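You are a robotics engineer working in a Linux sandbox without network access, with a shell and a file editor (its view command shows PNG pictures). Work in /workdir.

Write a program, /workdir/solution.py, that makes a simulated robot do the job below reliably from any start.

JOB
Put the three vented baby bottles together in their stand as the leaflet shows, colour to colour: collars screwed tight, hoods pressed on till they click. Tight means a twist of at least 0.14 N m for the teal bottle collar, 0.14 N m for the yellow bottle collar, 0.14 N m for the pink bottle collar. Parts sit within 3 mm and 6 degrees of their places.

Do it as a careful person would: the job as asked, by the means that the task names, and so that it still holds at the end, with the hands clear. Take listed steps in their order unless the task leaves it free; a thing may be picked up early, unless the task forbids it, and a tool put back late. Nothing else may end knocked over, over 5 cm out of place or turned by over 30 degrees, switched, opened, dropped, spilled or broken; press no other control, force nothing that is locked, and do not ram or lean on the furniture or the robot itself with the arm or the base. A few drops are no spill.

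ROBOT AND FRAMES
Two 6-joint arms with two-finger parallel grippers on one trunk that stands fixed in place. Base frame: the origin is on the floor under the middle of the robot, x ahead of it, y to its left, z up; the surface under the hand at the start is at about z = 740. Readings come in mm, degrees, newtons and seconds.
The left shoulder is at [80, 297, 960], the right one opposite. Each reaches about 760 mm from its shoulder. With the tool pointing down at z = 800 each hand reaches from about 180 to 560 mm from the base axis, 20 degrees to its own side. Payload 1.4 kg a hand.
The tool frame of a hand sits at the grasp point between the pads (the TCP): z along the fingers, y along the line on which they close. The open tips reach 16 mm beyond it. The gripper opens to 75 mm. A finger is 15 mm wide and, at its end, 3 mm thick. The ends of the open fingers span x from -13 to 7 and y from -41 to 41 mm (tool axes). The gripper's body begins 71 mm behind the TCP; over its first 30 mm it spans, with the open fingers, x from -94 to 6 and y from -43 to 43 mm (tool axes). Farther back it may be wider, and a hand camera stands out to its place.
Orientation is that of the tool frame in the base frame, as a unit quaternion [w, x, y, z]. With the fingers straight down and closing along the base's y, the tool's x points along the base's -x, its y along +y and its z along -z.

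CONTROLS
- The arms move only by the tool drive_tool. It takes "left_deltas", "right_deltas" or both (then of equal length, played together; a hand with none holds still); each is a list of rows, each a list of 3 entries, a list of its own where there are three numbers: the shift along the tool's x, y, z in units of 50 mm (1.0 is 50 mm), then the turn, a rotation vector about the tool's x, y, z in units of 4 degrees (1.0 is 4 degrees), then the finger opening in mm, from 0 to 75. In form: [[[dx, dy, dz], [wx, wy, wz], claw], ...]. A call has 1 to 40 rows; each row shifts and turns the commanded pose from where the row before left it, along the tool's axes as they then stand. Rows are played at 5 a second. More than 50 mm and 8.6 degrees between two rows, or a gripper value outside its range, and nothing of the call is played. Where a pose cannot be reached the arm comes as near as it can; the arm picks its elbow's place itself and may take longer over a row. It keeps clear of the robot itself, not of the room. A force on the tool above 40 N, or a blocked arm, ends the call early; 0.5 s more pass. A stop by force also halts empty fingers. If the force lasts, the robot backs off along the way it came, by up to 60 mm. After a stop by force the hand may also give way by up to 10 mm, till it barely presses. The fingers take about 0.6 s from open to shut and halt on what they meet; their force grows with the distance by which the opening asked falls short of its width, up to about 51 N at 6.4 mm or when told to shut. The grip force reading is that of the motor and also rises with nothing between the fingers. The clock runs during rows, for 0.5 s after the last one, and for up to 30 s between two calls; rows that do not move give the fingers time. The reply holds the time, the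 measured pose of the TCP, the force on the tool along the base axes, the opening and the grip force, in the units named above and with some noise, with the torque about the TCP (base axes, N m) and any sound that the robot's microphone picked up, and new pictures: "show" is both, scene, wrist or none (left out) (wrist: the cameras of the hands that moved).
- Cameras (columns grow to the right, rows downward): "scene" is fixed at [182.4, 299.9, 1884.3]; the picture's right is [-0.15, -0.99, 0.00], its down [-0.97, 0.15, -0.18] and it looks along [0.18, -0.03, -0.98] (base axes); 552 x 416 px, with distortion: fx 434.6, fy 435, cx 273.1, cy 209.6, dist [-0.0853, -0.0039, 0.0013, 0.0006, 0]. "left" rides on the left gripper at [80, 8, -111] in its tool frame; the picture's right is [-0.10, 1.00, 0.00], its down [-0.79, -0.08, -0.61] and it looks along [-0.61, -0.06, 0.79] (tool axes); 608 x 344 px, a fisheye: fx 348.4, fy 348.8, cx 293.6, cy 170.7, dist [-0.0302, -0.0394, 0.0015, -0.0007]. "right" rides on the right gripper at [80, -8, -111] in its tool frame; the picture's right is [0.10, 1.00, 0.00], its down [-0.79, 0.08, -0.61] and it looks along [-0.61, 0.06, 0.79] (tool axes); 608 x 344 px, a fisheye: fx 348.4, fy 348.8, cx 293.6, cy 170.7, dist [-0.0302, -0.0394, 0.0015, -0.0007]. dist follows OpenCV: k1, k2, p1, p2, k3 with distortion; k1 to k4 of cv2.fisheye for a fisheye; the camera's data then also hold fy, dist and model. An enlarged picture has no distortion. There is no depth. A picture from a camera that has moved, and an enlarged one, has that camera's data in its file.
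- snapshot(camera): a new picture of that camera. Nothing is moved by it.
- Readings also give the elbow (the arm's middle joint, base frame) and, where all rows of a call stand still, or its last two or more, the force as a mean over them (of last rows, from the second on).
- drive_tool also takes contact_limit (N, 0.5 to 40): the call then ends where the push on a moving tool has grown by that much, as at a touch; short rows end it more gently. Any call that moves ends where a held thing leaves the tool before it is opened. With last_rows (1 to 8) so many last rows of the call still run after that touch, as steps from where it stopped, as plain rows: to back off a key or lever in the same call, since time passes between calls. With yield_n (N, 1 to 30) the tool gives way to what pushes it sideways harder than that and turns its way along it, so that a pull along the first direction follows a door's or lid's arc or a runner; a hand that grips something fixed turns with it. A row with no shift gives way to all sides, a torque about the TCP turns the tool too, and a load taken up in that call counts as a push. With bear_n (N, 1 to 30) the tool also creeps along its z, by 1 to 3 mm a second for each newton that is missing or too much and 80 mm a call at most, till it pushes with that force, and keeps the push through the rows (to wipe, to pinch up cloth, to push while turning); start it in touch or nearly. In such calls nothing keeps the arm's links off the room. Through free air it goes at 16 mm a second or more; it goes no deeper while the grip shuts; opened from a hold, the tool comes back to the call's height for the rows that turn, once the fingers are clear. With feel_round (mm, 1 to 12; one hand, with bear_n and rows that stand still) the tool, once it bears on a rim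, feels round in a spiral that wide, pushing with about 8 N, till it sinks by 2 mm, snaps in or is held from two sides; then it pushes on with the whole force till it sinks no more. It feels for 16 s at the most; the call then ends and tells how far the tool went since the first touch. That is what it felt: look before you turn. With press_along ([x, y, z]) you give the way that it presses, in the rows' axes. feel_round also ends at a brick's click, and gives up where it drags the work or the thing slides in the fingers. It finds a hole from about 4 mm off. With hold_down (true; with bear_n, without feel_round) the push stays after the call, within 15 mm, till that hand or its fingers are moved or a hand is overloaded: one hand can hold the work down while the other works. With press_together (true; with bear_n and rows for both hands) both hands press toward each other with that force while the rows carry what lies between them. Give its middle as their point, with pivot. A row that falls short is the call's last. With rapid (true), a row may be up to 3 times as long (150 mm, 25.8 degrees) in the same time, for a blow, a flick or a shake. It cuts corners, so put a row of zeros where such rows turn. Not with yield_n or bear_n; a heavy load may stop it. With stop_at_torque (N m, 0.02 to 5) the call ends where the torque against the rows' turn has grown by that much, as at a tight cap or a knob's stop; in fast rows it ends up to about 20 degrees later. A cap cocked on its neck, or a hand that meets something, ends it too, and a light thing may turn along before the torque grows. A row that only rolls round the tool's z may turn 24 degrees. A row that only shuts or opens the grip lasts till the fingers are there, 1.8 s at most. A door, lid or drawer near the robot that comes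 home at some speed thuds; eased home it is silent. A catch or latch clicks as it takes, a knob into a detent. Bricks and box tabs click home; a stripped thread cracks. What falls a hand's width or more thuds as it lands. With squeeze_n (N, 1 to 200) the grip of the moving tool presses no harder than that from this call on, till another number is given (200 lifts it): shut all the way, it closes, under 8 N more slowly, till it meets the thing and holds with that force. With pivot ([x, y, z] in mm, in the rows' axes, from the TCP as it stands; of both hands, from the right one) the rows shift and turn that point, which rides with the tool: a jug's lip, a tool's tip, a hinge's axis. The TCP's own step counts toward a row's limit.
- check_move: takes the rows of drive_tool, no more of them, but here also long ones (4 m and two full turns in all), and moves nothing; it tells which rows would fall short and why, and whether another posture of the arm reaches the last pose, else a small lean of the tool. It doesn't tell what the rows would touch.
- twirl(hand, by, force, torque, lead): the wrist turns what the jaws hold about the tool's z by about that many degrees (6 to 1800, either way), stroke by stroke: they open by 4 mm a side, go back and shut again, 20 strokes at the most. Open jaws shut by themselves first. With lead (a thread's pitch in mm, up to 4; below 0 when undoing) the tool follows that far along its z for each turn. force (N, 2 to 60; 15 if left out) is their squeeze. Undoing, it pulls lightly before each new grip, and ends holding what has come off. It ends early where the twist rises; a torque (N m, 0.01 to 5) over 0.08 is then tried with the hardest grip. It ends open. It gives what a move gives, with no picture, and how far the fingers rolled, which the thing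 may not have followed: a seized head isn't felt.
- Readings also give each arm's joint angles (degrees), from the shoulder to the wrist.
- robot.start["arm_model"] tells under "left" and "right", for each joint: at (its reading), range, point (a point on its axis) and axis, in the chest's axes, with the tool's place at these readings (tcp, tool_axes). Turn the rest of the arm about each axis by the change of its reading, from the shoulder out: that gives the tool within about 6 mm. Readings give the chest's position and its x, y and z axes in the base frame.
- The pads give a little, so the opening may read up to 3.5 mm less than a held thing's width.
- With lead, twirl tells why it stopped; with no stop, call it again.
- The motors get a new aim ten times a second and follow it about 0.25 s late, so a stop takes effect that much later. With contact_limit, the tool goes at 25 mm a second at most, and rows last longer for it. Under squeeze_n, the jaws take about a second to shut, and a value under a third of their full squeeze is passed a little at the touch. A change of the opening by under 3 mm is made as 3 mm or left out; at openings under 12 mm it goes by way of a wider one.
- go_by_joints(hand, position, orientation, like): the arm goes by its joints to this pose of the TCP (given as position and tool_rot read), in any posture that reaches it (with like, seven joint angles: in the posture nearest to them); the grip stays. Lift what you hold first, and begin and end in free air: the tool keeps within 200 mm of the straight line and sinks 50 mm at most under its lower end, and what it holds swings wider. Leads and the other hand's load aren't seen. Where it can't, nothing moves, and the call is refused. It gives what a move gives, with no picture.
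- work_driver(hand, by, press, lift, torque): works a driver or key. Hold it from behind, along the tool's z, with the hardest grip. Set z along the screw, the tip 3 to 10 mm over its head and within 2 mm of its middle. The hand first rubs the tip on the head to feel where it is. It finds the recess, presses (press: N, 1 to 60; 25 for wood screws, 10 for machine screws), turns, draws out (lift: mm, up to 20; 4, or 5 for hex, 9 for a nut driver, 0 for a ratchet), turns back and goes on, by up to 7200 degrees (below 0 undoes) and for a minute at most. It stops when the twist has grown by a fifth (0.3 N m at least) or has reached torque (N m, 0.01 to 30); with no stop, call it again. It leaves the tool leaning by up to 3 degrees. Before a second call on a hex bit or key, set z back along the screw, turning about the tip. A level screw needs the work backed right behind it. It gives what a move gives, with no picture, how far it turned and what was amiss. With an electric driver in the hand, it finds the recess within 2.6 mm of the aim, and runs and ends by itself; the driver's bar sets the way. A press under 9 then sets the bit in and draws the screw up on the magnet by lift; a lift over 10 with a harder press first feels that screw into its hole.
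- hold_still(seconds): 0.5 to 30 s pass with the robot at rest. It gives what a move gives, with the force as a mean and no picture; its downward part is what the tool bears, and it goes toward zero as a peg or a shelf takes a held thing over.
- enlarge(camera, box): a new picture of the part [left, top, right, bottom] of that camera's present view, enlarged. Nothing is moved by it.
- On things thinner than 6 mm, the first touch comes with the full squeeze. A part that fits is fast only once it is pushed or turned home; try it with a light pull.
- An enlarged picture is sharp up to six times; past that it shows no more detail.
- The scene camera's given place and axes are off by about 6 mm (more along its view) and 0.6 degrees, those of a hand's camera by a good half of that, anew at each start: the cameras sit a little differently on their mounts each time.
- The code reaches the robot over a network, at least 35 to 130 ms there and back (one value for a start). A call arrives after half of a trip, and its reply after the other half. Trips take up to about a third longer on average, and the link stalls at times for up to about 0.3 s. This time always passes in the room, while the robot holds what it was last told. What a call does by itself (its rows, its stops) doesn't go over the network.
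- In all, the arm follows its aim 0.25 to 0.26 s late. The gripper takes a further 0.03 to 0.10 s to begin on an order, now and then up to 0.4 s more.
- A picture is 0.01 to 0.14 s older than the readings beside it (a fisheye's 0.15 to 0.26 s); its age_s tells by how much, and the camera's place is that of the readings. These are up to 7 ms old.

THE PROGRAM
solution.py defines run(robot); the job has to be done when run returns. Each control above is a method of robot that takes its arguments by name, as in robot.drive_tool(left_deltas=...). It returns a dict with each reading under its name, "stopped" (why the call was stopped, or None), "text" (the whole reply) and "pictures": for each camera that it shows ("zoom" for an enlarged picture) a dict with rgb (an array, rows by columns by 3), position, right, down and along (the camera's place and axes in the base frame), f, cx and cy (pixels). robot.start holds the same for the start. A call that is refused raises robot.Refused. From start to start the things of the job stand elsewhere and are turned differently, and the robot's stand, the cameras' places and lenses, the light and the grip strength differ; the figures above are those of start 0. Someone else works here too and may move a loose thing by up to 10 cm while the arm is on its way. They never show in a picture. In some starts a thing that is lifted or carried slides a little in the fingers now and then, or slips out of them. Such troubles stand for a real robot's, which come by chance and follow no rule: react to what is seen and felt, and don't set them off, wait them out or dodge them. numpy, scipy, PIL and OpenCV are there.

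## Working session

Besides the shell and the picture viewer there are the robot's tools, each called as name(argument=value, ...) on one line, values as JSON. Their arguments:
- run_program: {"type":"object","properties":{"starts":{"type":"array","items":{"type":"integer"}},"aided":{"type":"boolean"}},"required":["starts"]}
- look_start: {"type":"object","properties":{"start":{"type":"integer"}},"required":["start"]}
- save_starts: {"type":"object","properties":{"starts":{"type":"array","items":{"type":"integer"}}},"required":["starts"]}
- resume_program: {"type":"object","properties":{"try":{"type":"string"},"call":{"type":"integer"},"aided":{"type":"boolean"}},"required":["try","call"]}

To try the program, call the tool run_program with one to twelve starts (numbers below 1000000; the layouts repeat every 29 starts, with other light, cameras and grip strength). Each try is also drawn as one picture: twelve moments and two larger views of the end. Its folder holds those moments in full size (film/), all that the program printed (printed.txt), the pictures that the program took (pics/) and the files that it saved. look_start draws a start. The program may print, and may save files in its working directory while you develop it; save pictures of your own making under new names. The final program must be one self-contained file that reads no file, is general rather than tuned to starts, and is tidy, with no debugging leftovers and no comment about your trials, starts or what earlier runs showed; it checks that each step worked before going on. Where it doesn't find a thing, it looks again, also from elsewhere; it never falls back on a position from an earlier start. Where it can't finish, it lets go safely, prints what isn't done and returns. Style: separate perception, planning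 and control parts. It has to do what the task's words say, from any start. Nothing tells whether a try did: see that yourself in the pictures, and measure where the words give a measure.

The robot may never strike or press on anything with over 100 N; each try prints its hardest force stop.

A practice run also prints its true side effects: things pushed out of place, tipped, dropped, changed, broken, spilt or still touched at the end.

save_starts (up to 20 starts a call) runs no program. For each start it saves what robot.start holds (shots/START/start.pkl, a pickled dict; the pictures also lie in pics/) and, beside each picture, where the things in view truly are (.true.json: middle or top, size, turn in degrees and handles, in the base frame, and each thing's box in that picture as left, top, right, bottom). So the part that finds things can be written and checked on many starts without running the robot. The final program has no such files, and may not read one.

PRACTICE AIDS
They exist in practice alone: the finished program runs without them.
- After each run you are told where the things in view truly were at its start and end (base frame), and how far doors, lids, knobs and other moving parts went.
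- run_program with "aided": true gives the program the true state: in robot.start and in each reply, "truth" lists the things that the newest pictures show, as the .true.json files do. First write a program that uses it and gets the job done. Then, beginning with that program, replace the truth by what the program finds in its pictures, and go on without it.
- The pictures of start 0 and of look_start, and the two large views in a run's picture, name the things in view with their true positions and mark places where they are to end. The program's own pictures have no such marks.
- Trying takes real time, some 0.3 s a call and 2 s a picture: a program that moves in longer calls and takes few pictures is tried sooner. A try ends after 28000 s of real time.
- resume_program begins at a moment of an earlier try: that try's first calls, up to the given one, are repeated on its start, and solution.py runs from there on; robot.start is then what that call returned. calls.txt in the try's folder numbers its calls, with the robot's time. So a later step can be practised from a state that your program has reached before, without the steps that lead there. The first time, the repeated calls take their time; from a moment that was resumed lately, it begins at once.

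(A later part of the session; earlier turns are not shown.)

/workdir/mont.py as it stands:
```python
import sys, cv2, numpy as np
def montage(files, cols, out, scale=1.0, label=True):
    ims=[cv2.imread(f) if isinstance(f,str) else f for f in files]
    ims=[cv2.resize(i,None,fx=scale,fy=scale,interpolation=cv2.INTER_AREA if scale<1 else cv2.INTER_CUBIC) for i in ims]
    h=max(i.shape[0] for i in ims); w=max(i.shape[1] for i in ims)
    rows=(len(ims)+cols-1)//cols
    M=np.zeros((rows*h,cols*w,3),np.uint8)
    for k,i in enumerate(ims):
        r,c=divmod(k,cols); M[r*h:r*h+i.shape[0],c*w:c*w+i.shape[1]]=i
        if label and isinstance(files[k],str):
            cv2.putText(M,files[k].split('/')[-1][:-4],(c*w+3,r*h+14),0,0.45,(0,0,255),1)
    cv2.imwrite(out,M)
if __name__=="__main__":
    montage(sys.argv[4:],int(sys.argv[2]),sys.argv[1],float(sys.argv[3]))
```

View /workdir/tmp/m.png

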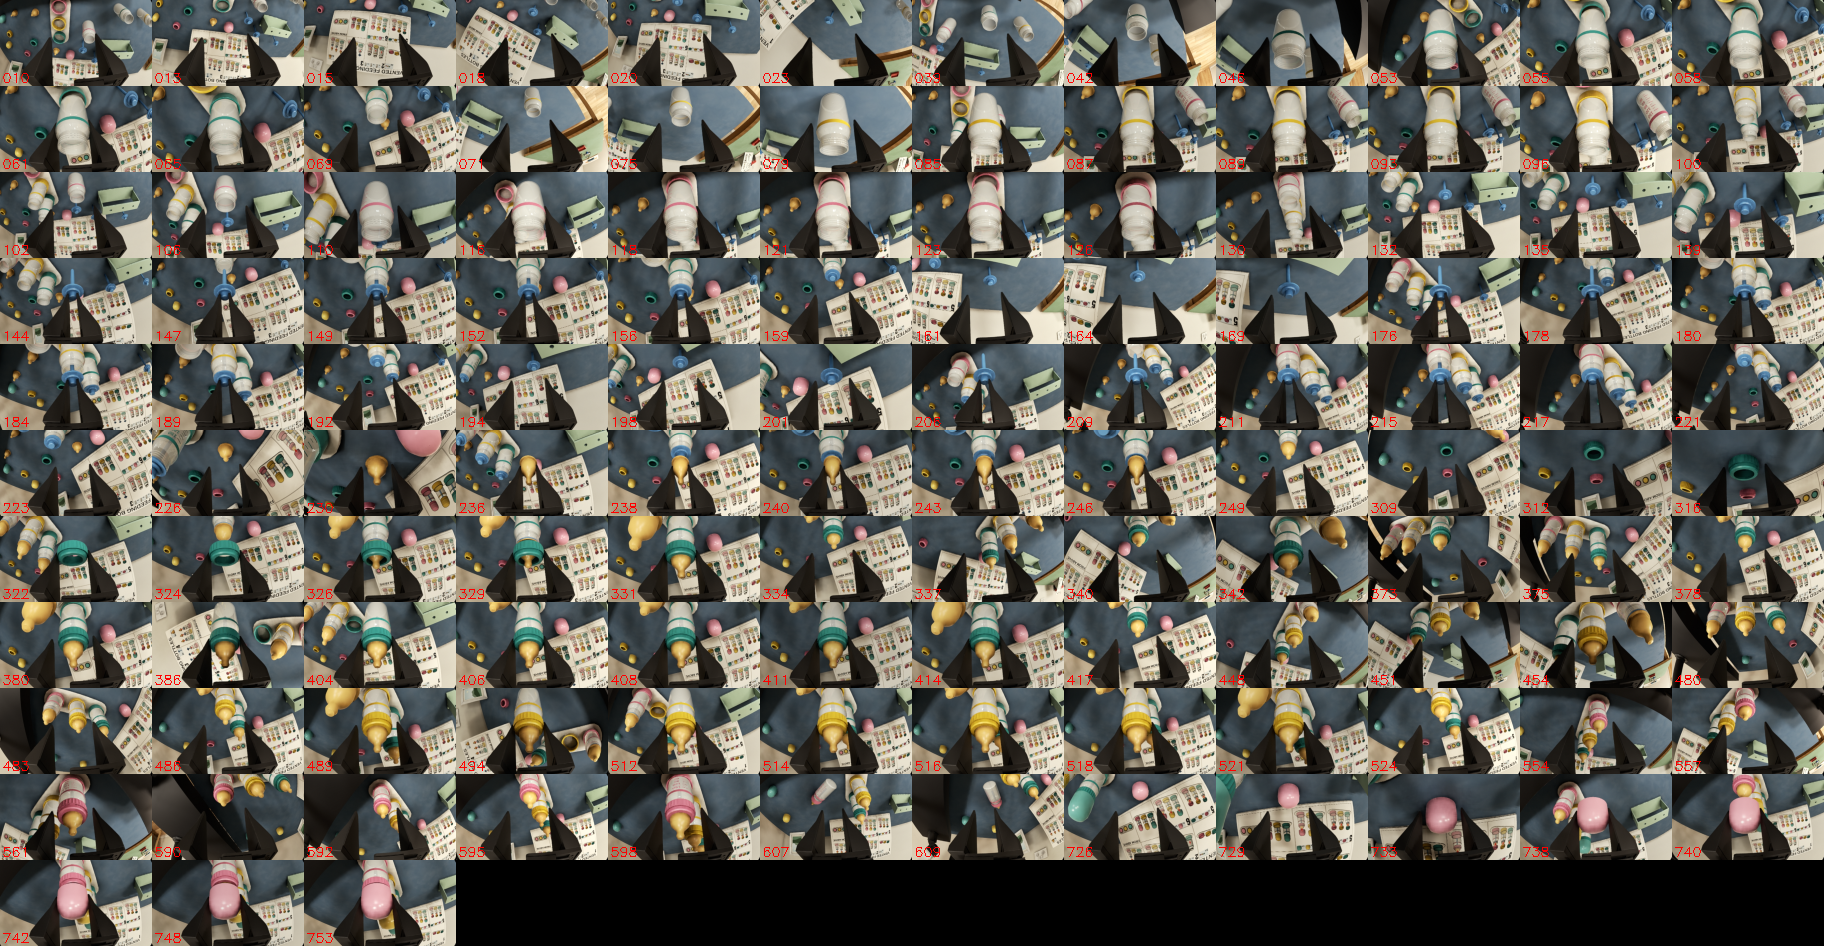

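View /workdir/tmp/m2.png

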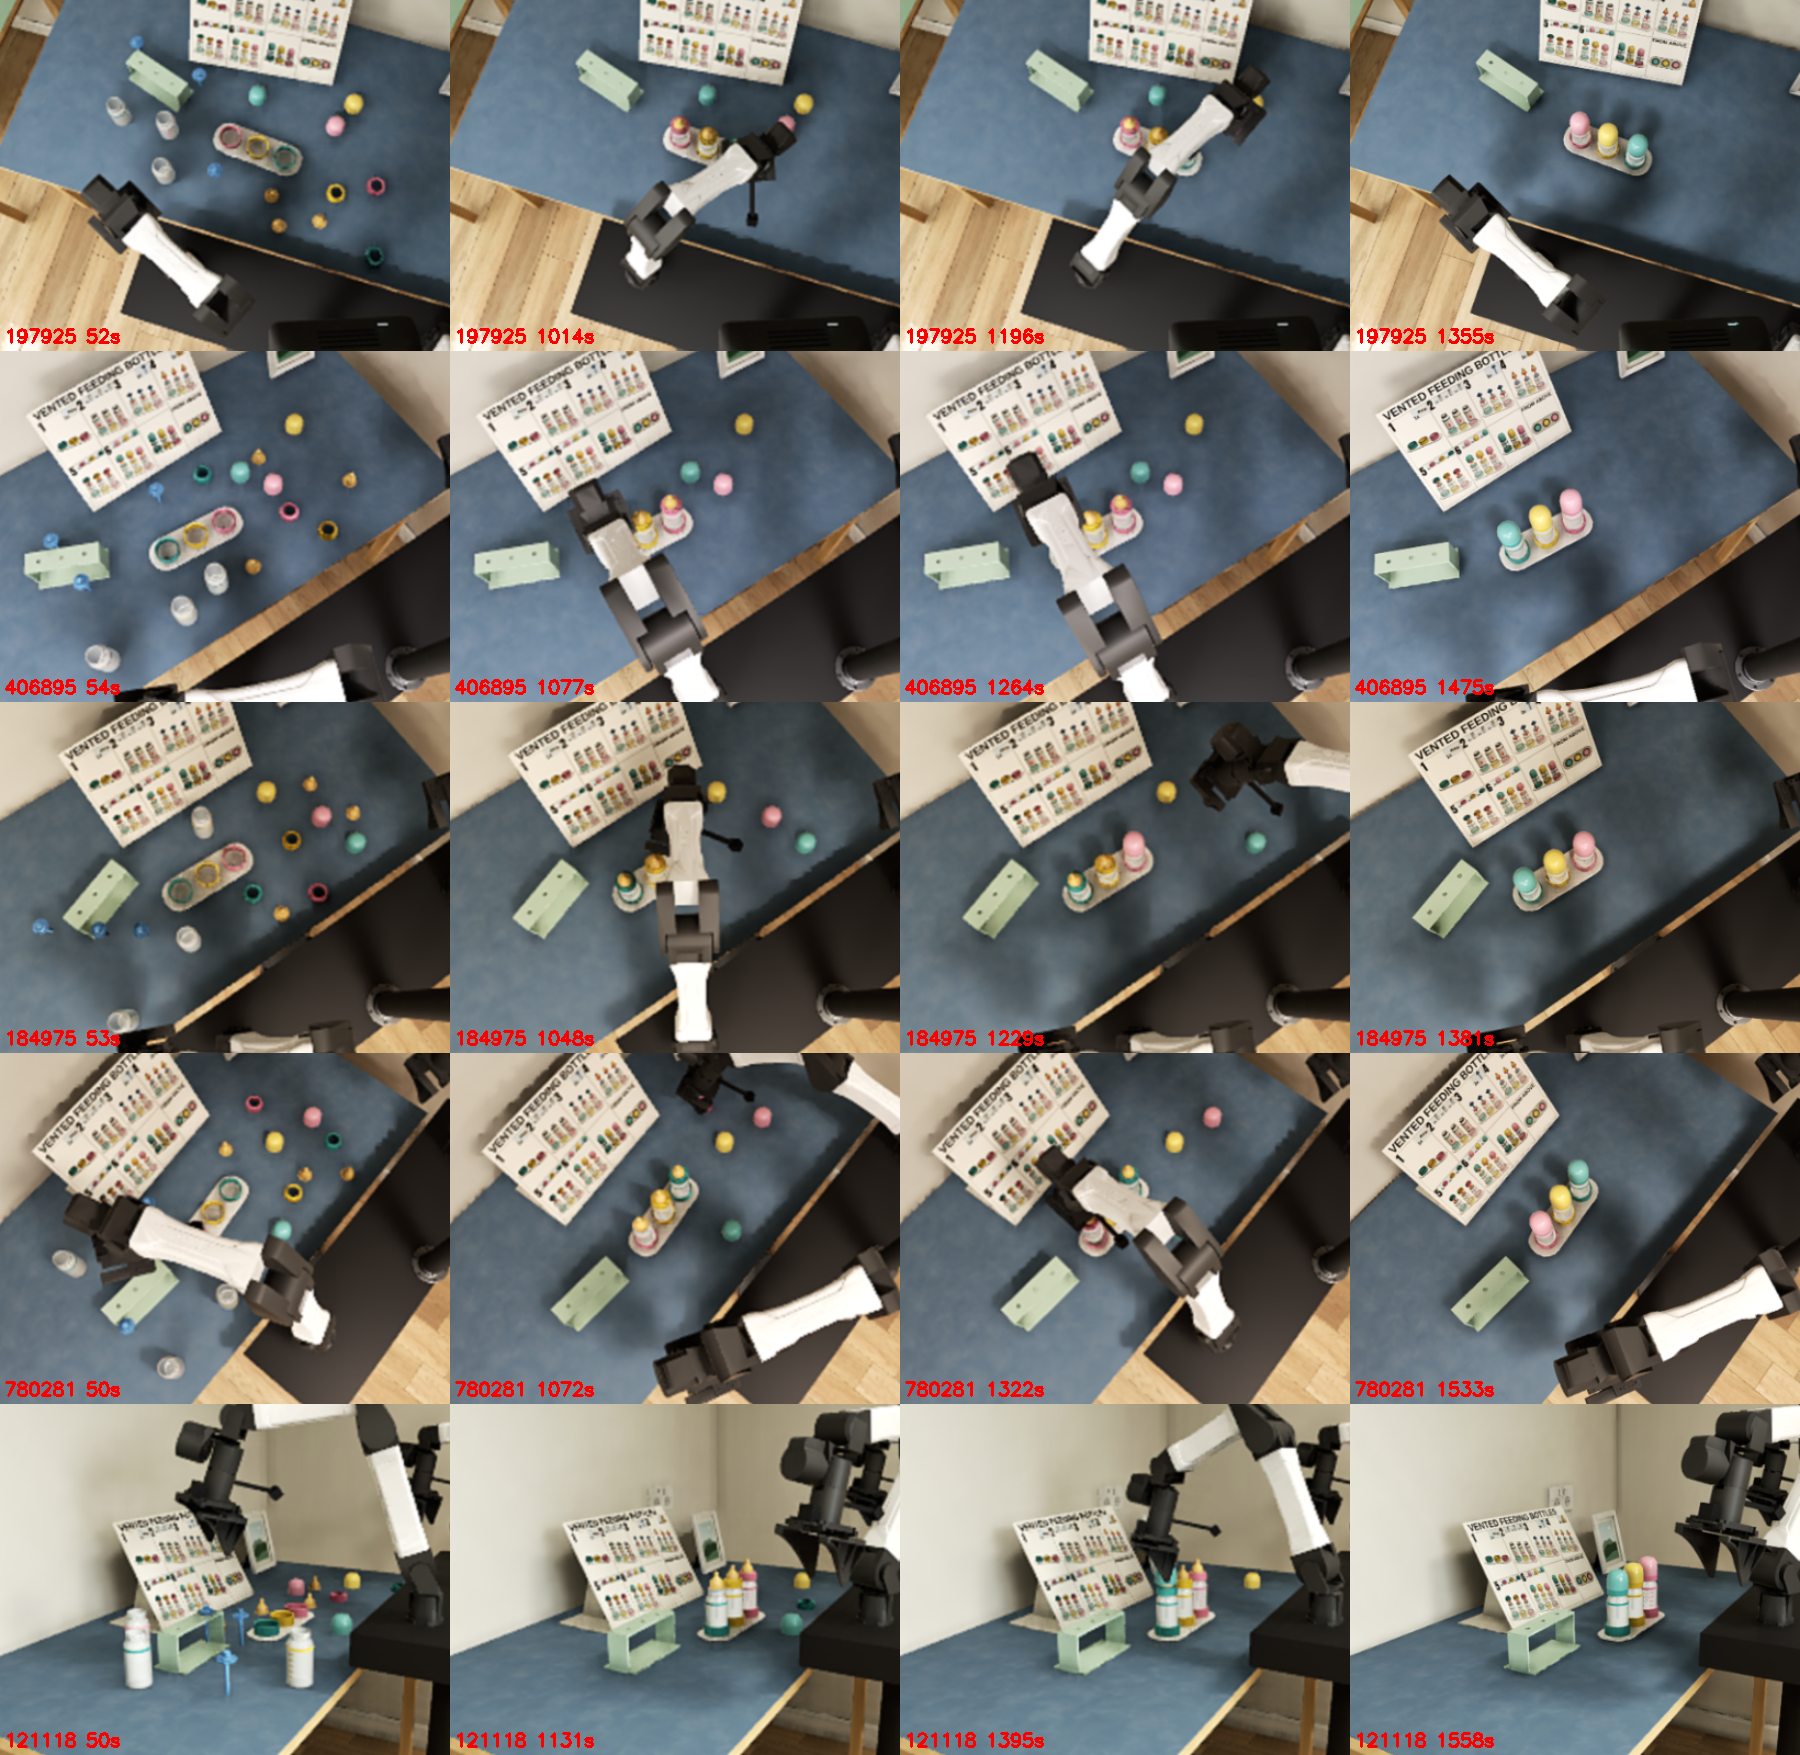

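```bash
cd /workdir; F=$(ls runs/087_start699013/pics/6[0-7]*.png); python3 mont.py tmp/m.png 5 0.6 $F; grep -n "def tighten" -A48 solution.py | cut -d- -f2-; grep -n "tightened\|\.tight" solution.py; cmp solution.py old/final_086.py && echo same; grep -n "#" solution.py | grep -iv "====" | cut -c1-150
```

```text
2239:    def tighten(self, arm):
        """Has the other hand hold the bottle, and turns the collar until it stops hard."""
        helper = self.other(arm)
        place, axes, stroke, held, helper_axes = self.planner.meeting(arm, helper)
        self.go(arm, arm.model.joints(*carrying(arm.held, place, axes)))
        self.eyes.refit_held(self.eyes.look(arm), arm)
        tcp, axes = arm.pose()
        bottle = arm.held.carried(tcp, axes)
        in_the_way = [tcp + hand_points(arm.side, WIDEST) @ axes.T, bottle.points(2.5)]
        goal, helper_axes = carrying(held, bottle, helper_axes)
        helper.grip(WIDEST)
        self.go(helper, helper.model.joints(goal - APPROACH * helper_axes[:, 2], helper_axes), in_the_way)
        helper.glide(goal, helper_axes)
        with contextlib.suppress(Setback):  # the grip itself will tell whether the hand is near enough
            helper.settle(PINCH, goal + helper_axes @ PINCH, 2.5, 2.5)
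        try:
            helper.grip(59)
            helper.grip(0, 40)
            if not self.grips(helper, bottle):
                raise Setback(f"the second hand missed the {bottle}")
            arm.grip(0, 42)
            return self.turn_to_stop(arm, bottle.axis, stroke)
        finally:
            if self.grips(arm, bottle):
                self.leave(helper, bottle)
                self.go(helper, PARKED[helper.side], in_the_way)
            elif self.grips(helper, bottle):
                arm.held = None
                helper.held = helper.taken = bottle.within(*helper.pose())

    def turn_to_stop(self, arm, axis, stroke):
        centre, start = arm.where(PINCH), arm.pose()[1]
        for _ in range(5):
            for angle in np.arange(0, stroke, 5 * DEG):
                arm.orbit(centre, axis, 5 * DEG, start=turn(-angle * axis) @ start)
                if arm.moment @ axis > self.TIGHT:
                    arm.follow([arm.q] * 2)
                    return
            arm.grip(66)
            arm.orbit(centre, axis, -stroke, start=turn(-stroke * axis) @ start)
            arm.settle(PINCH, centre, 2.0, 2.0)
            self.close_on(arm, arm.held)
        raise Setback(f"the collar of the {arm.held} doesn't come tight")

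    def recover(self):
        """After a setback: notes what has left the fingers, and takes the hands up and away from the things."""
        self.planner.failed_grips += filter(None, [self.last_grip])
        self.last_grip = None
        for arm in self.arms.values():
2322:        self.tight, self.unfound, self.searches = set(), 0, 0
2327:            return "capped" in kinds and colour in self.tight
2457:        if arm.held.kind == "capped" and arm.held.colour not in self.tight:
2458:            self.hands.tighten(arm)
2459:            self.tight.add(arm.held.colour)
same
13:# Geometry: rotations and the arms' kinematics. Lengths are in mm, angles in radians.
203:# Perception, part 1: pictures, the shapes of the parts, and fitting the one to the other.
568:# Perception, part 2: finding things by their colour and confirming them by their edges.
910:# Perception, part 3: one filter for the errors of arms and cameras and the parts' places.
1073:# Perception, part 4: taking pictures and keeping track of every part.
1270:        if any(body.kind == "well" for body in new):  # the stand has moved, so its other wells have too
1366:# Planning: how to hold each part, which arm takes it, and the ways between the things.
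1757:# Control, part 1: two soft arms with friction in their joints.
1948:# Control, part 2: the skills. Each checks its outcome and raises Setback if it failed.
2252:        with contextlib.suppress(Setback):  # the grip itself will tell whether the hand is near enough
2308:# The job: the leaflet's steps in their order, each for all three bottles.
```

View /workdir/tmp/m.png

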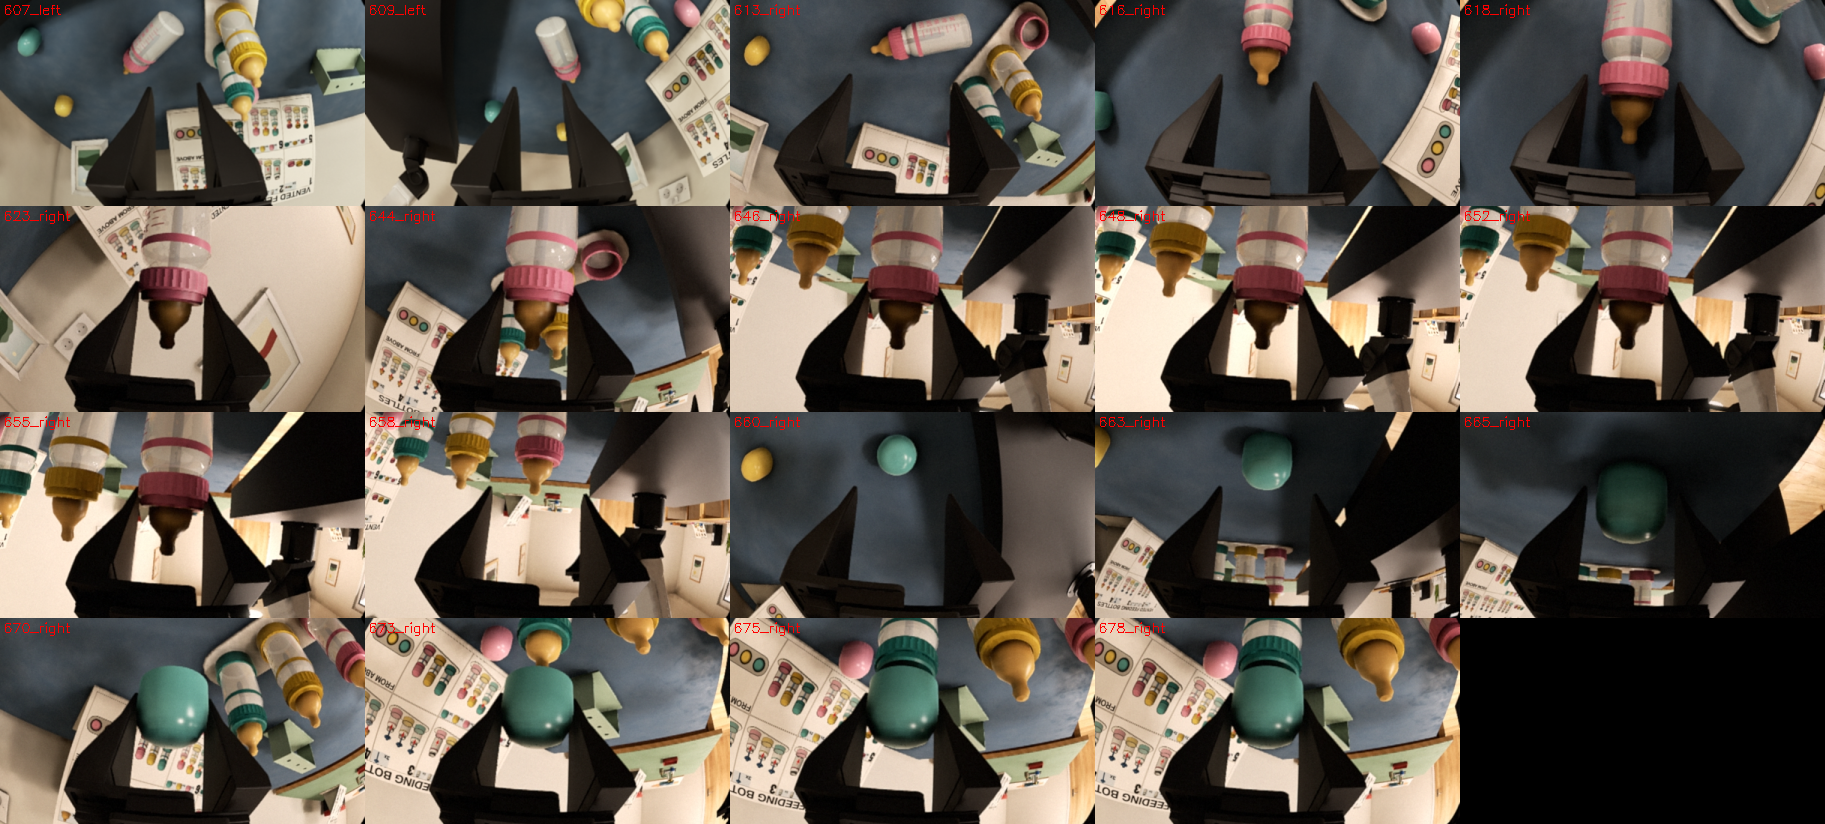

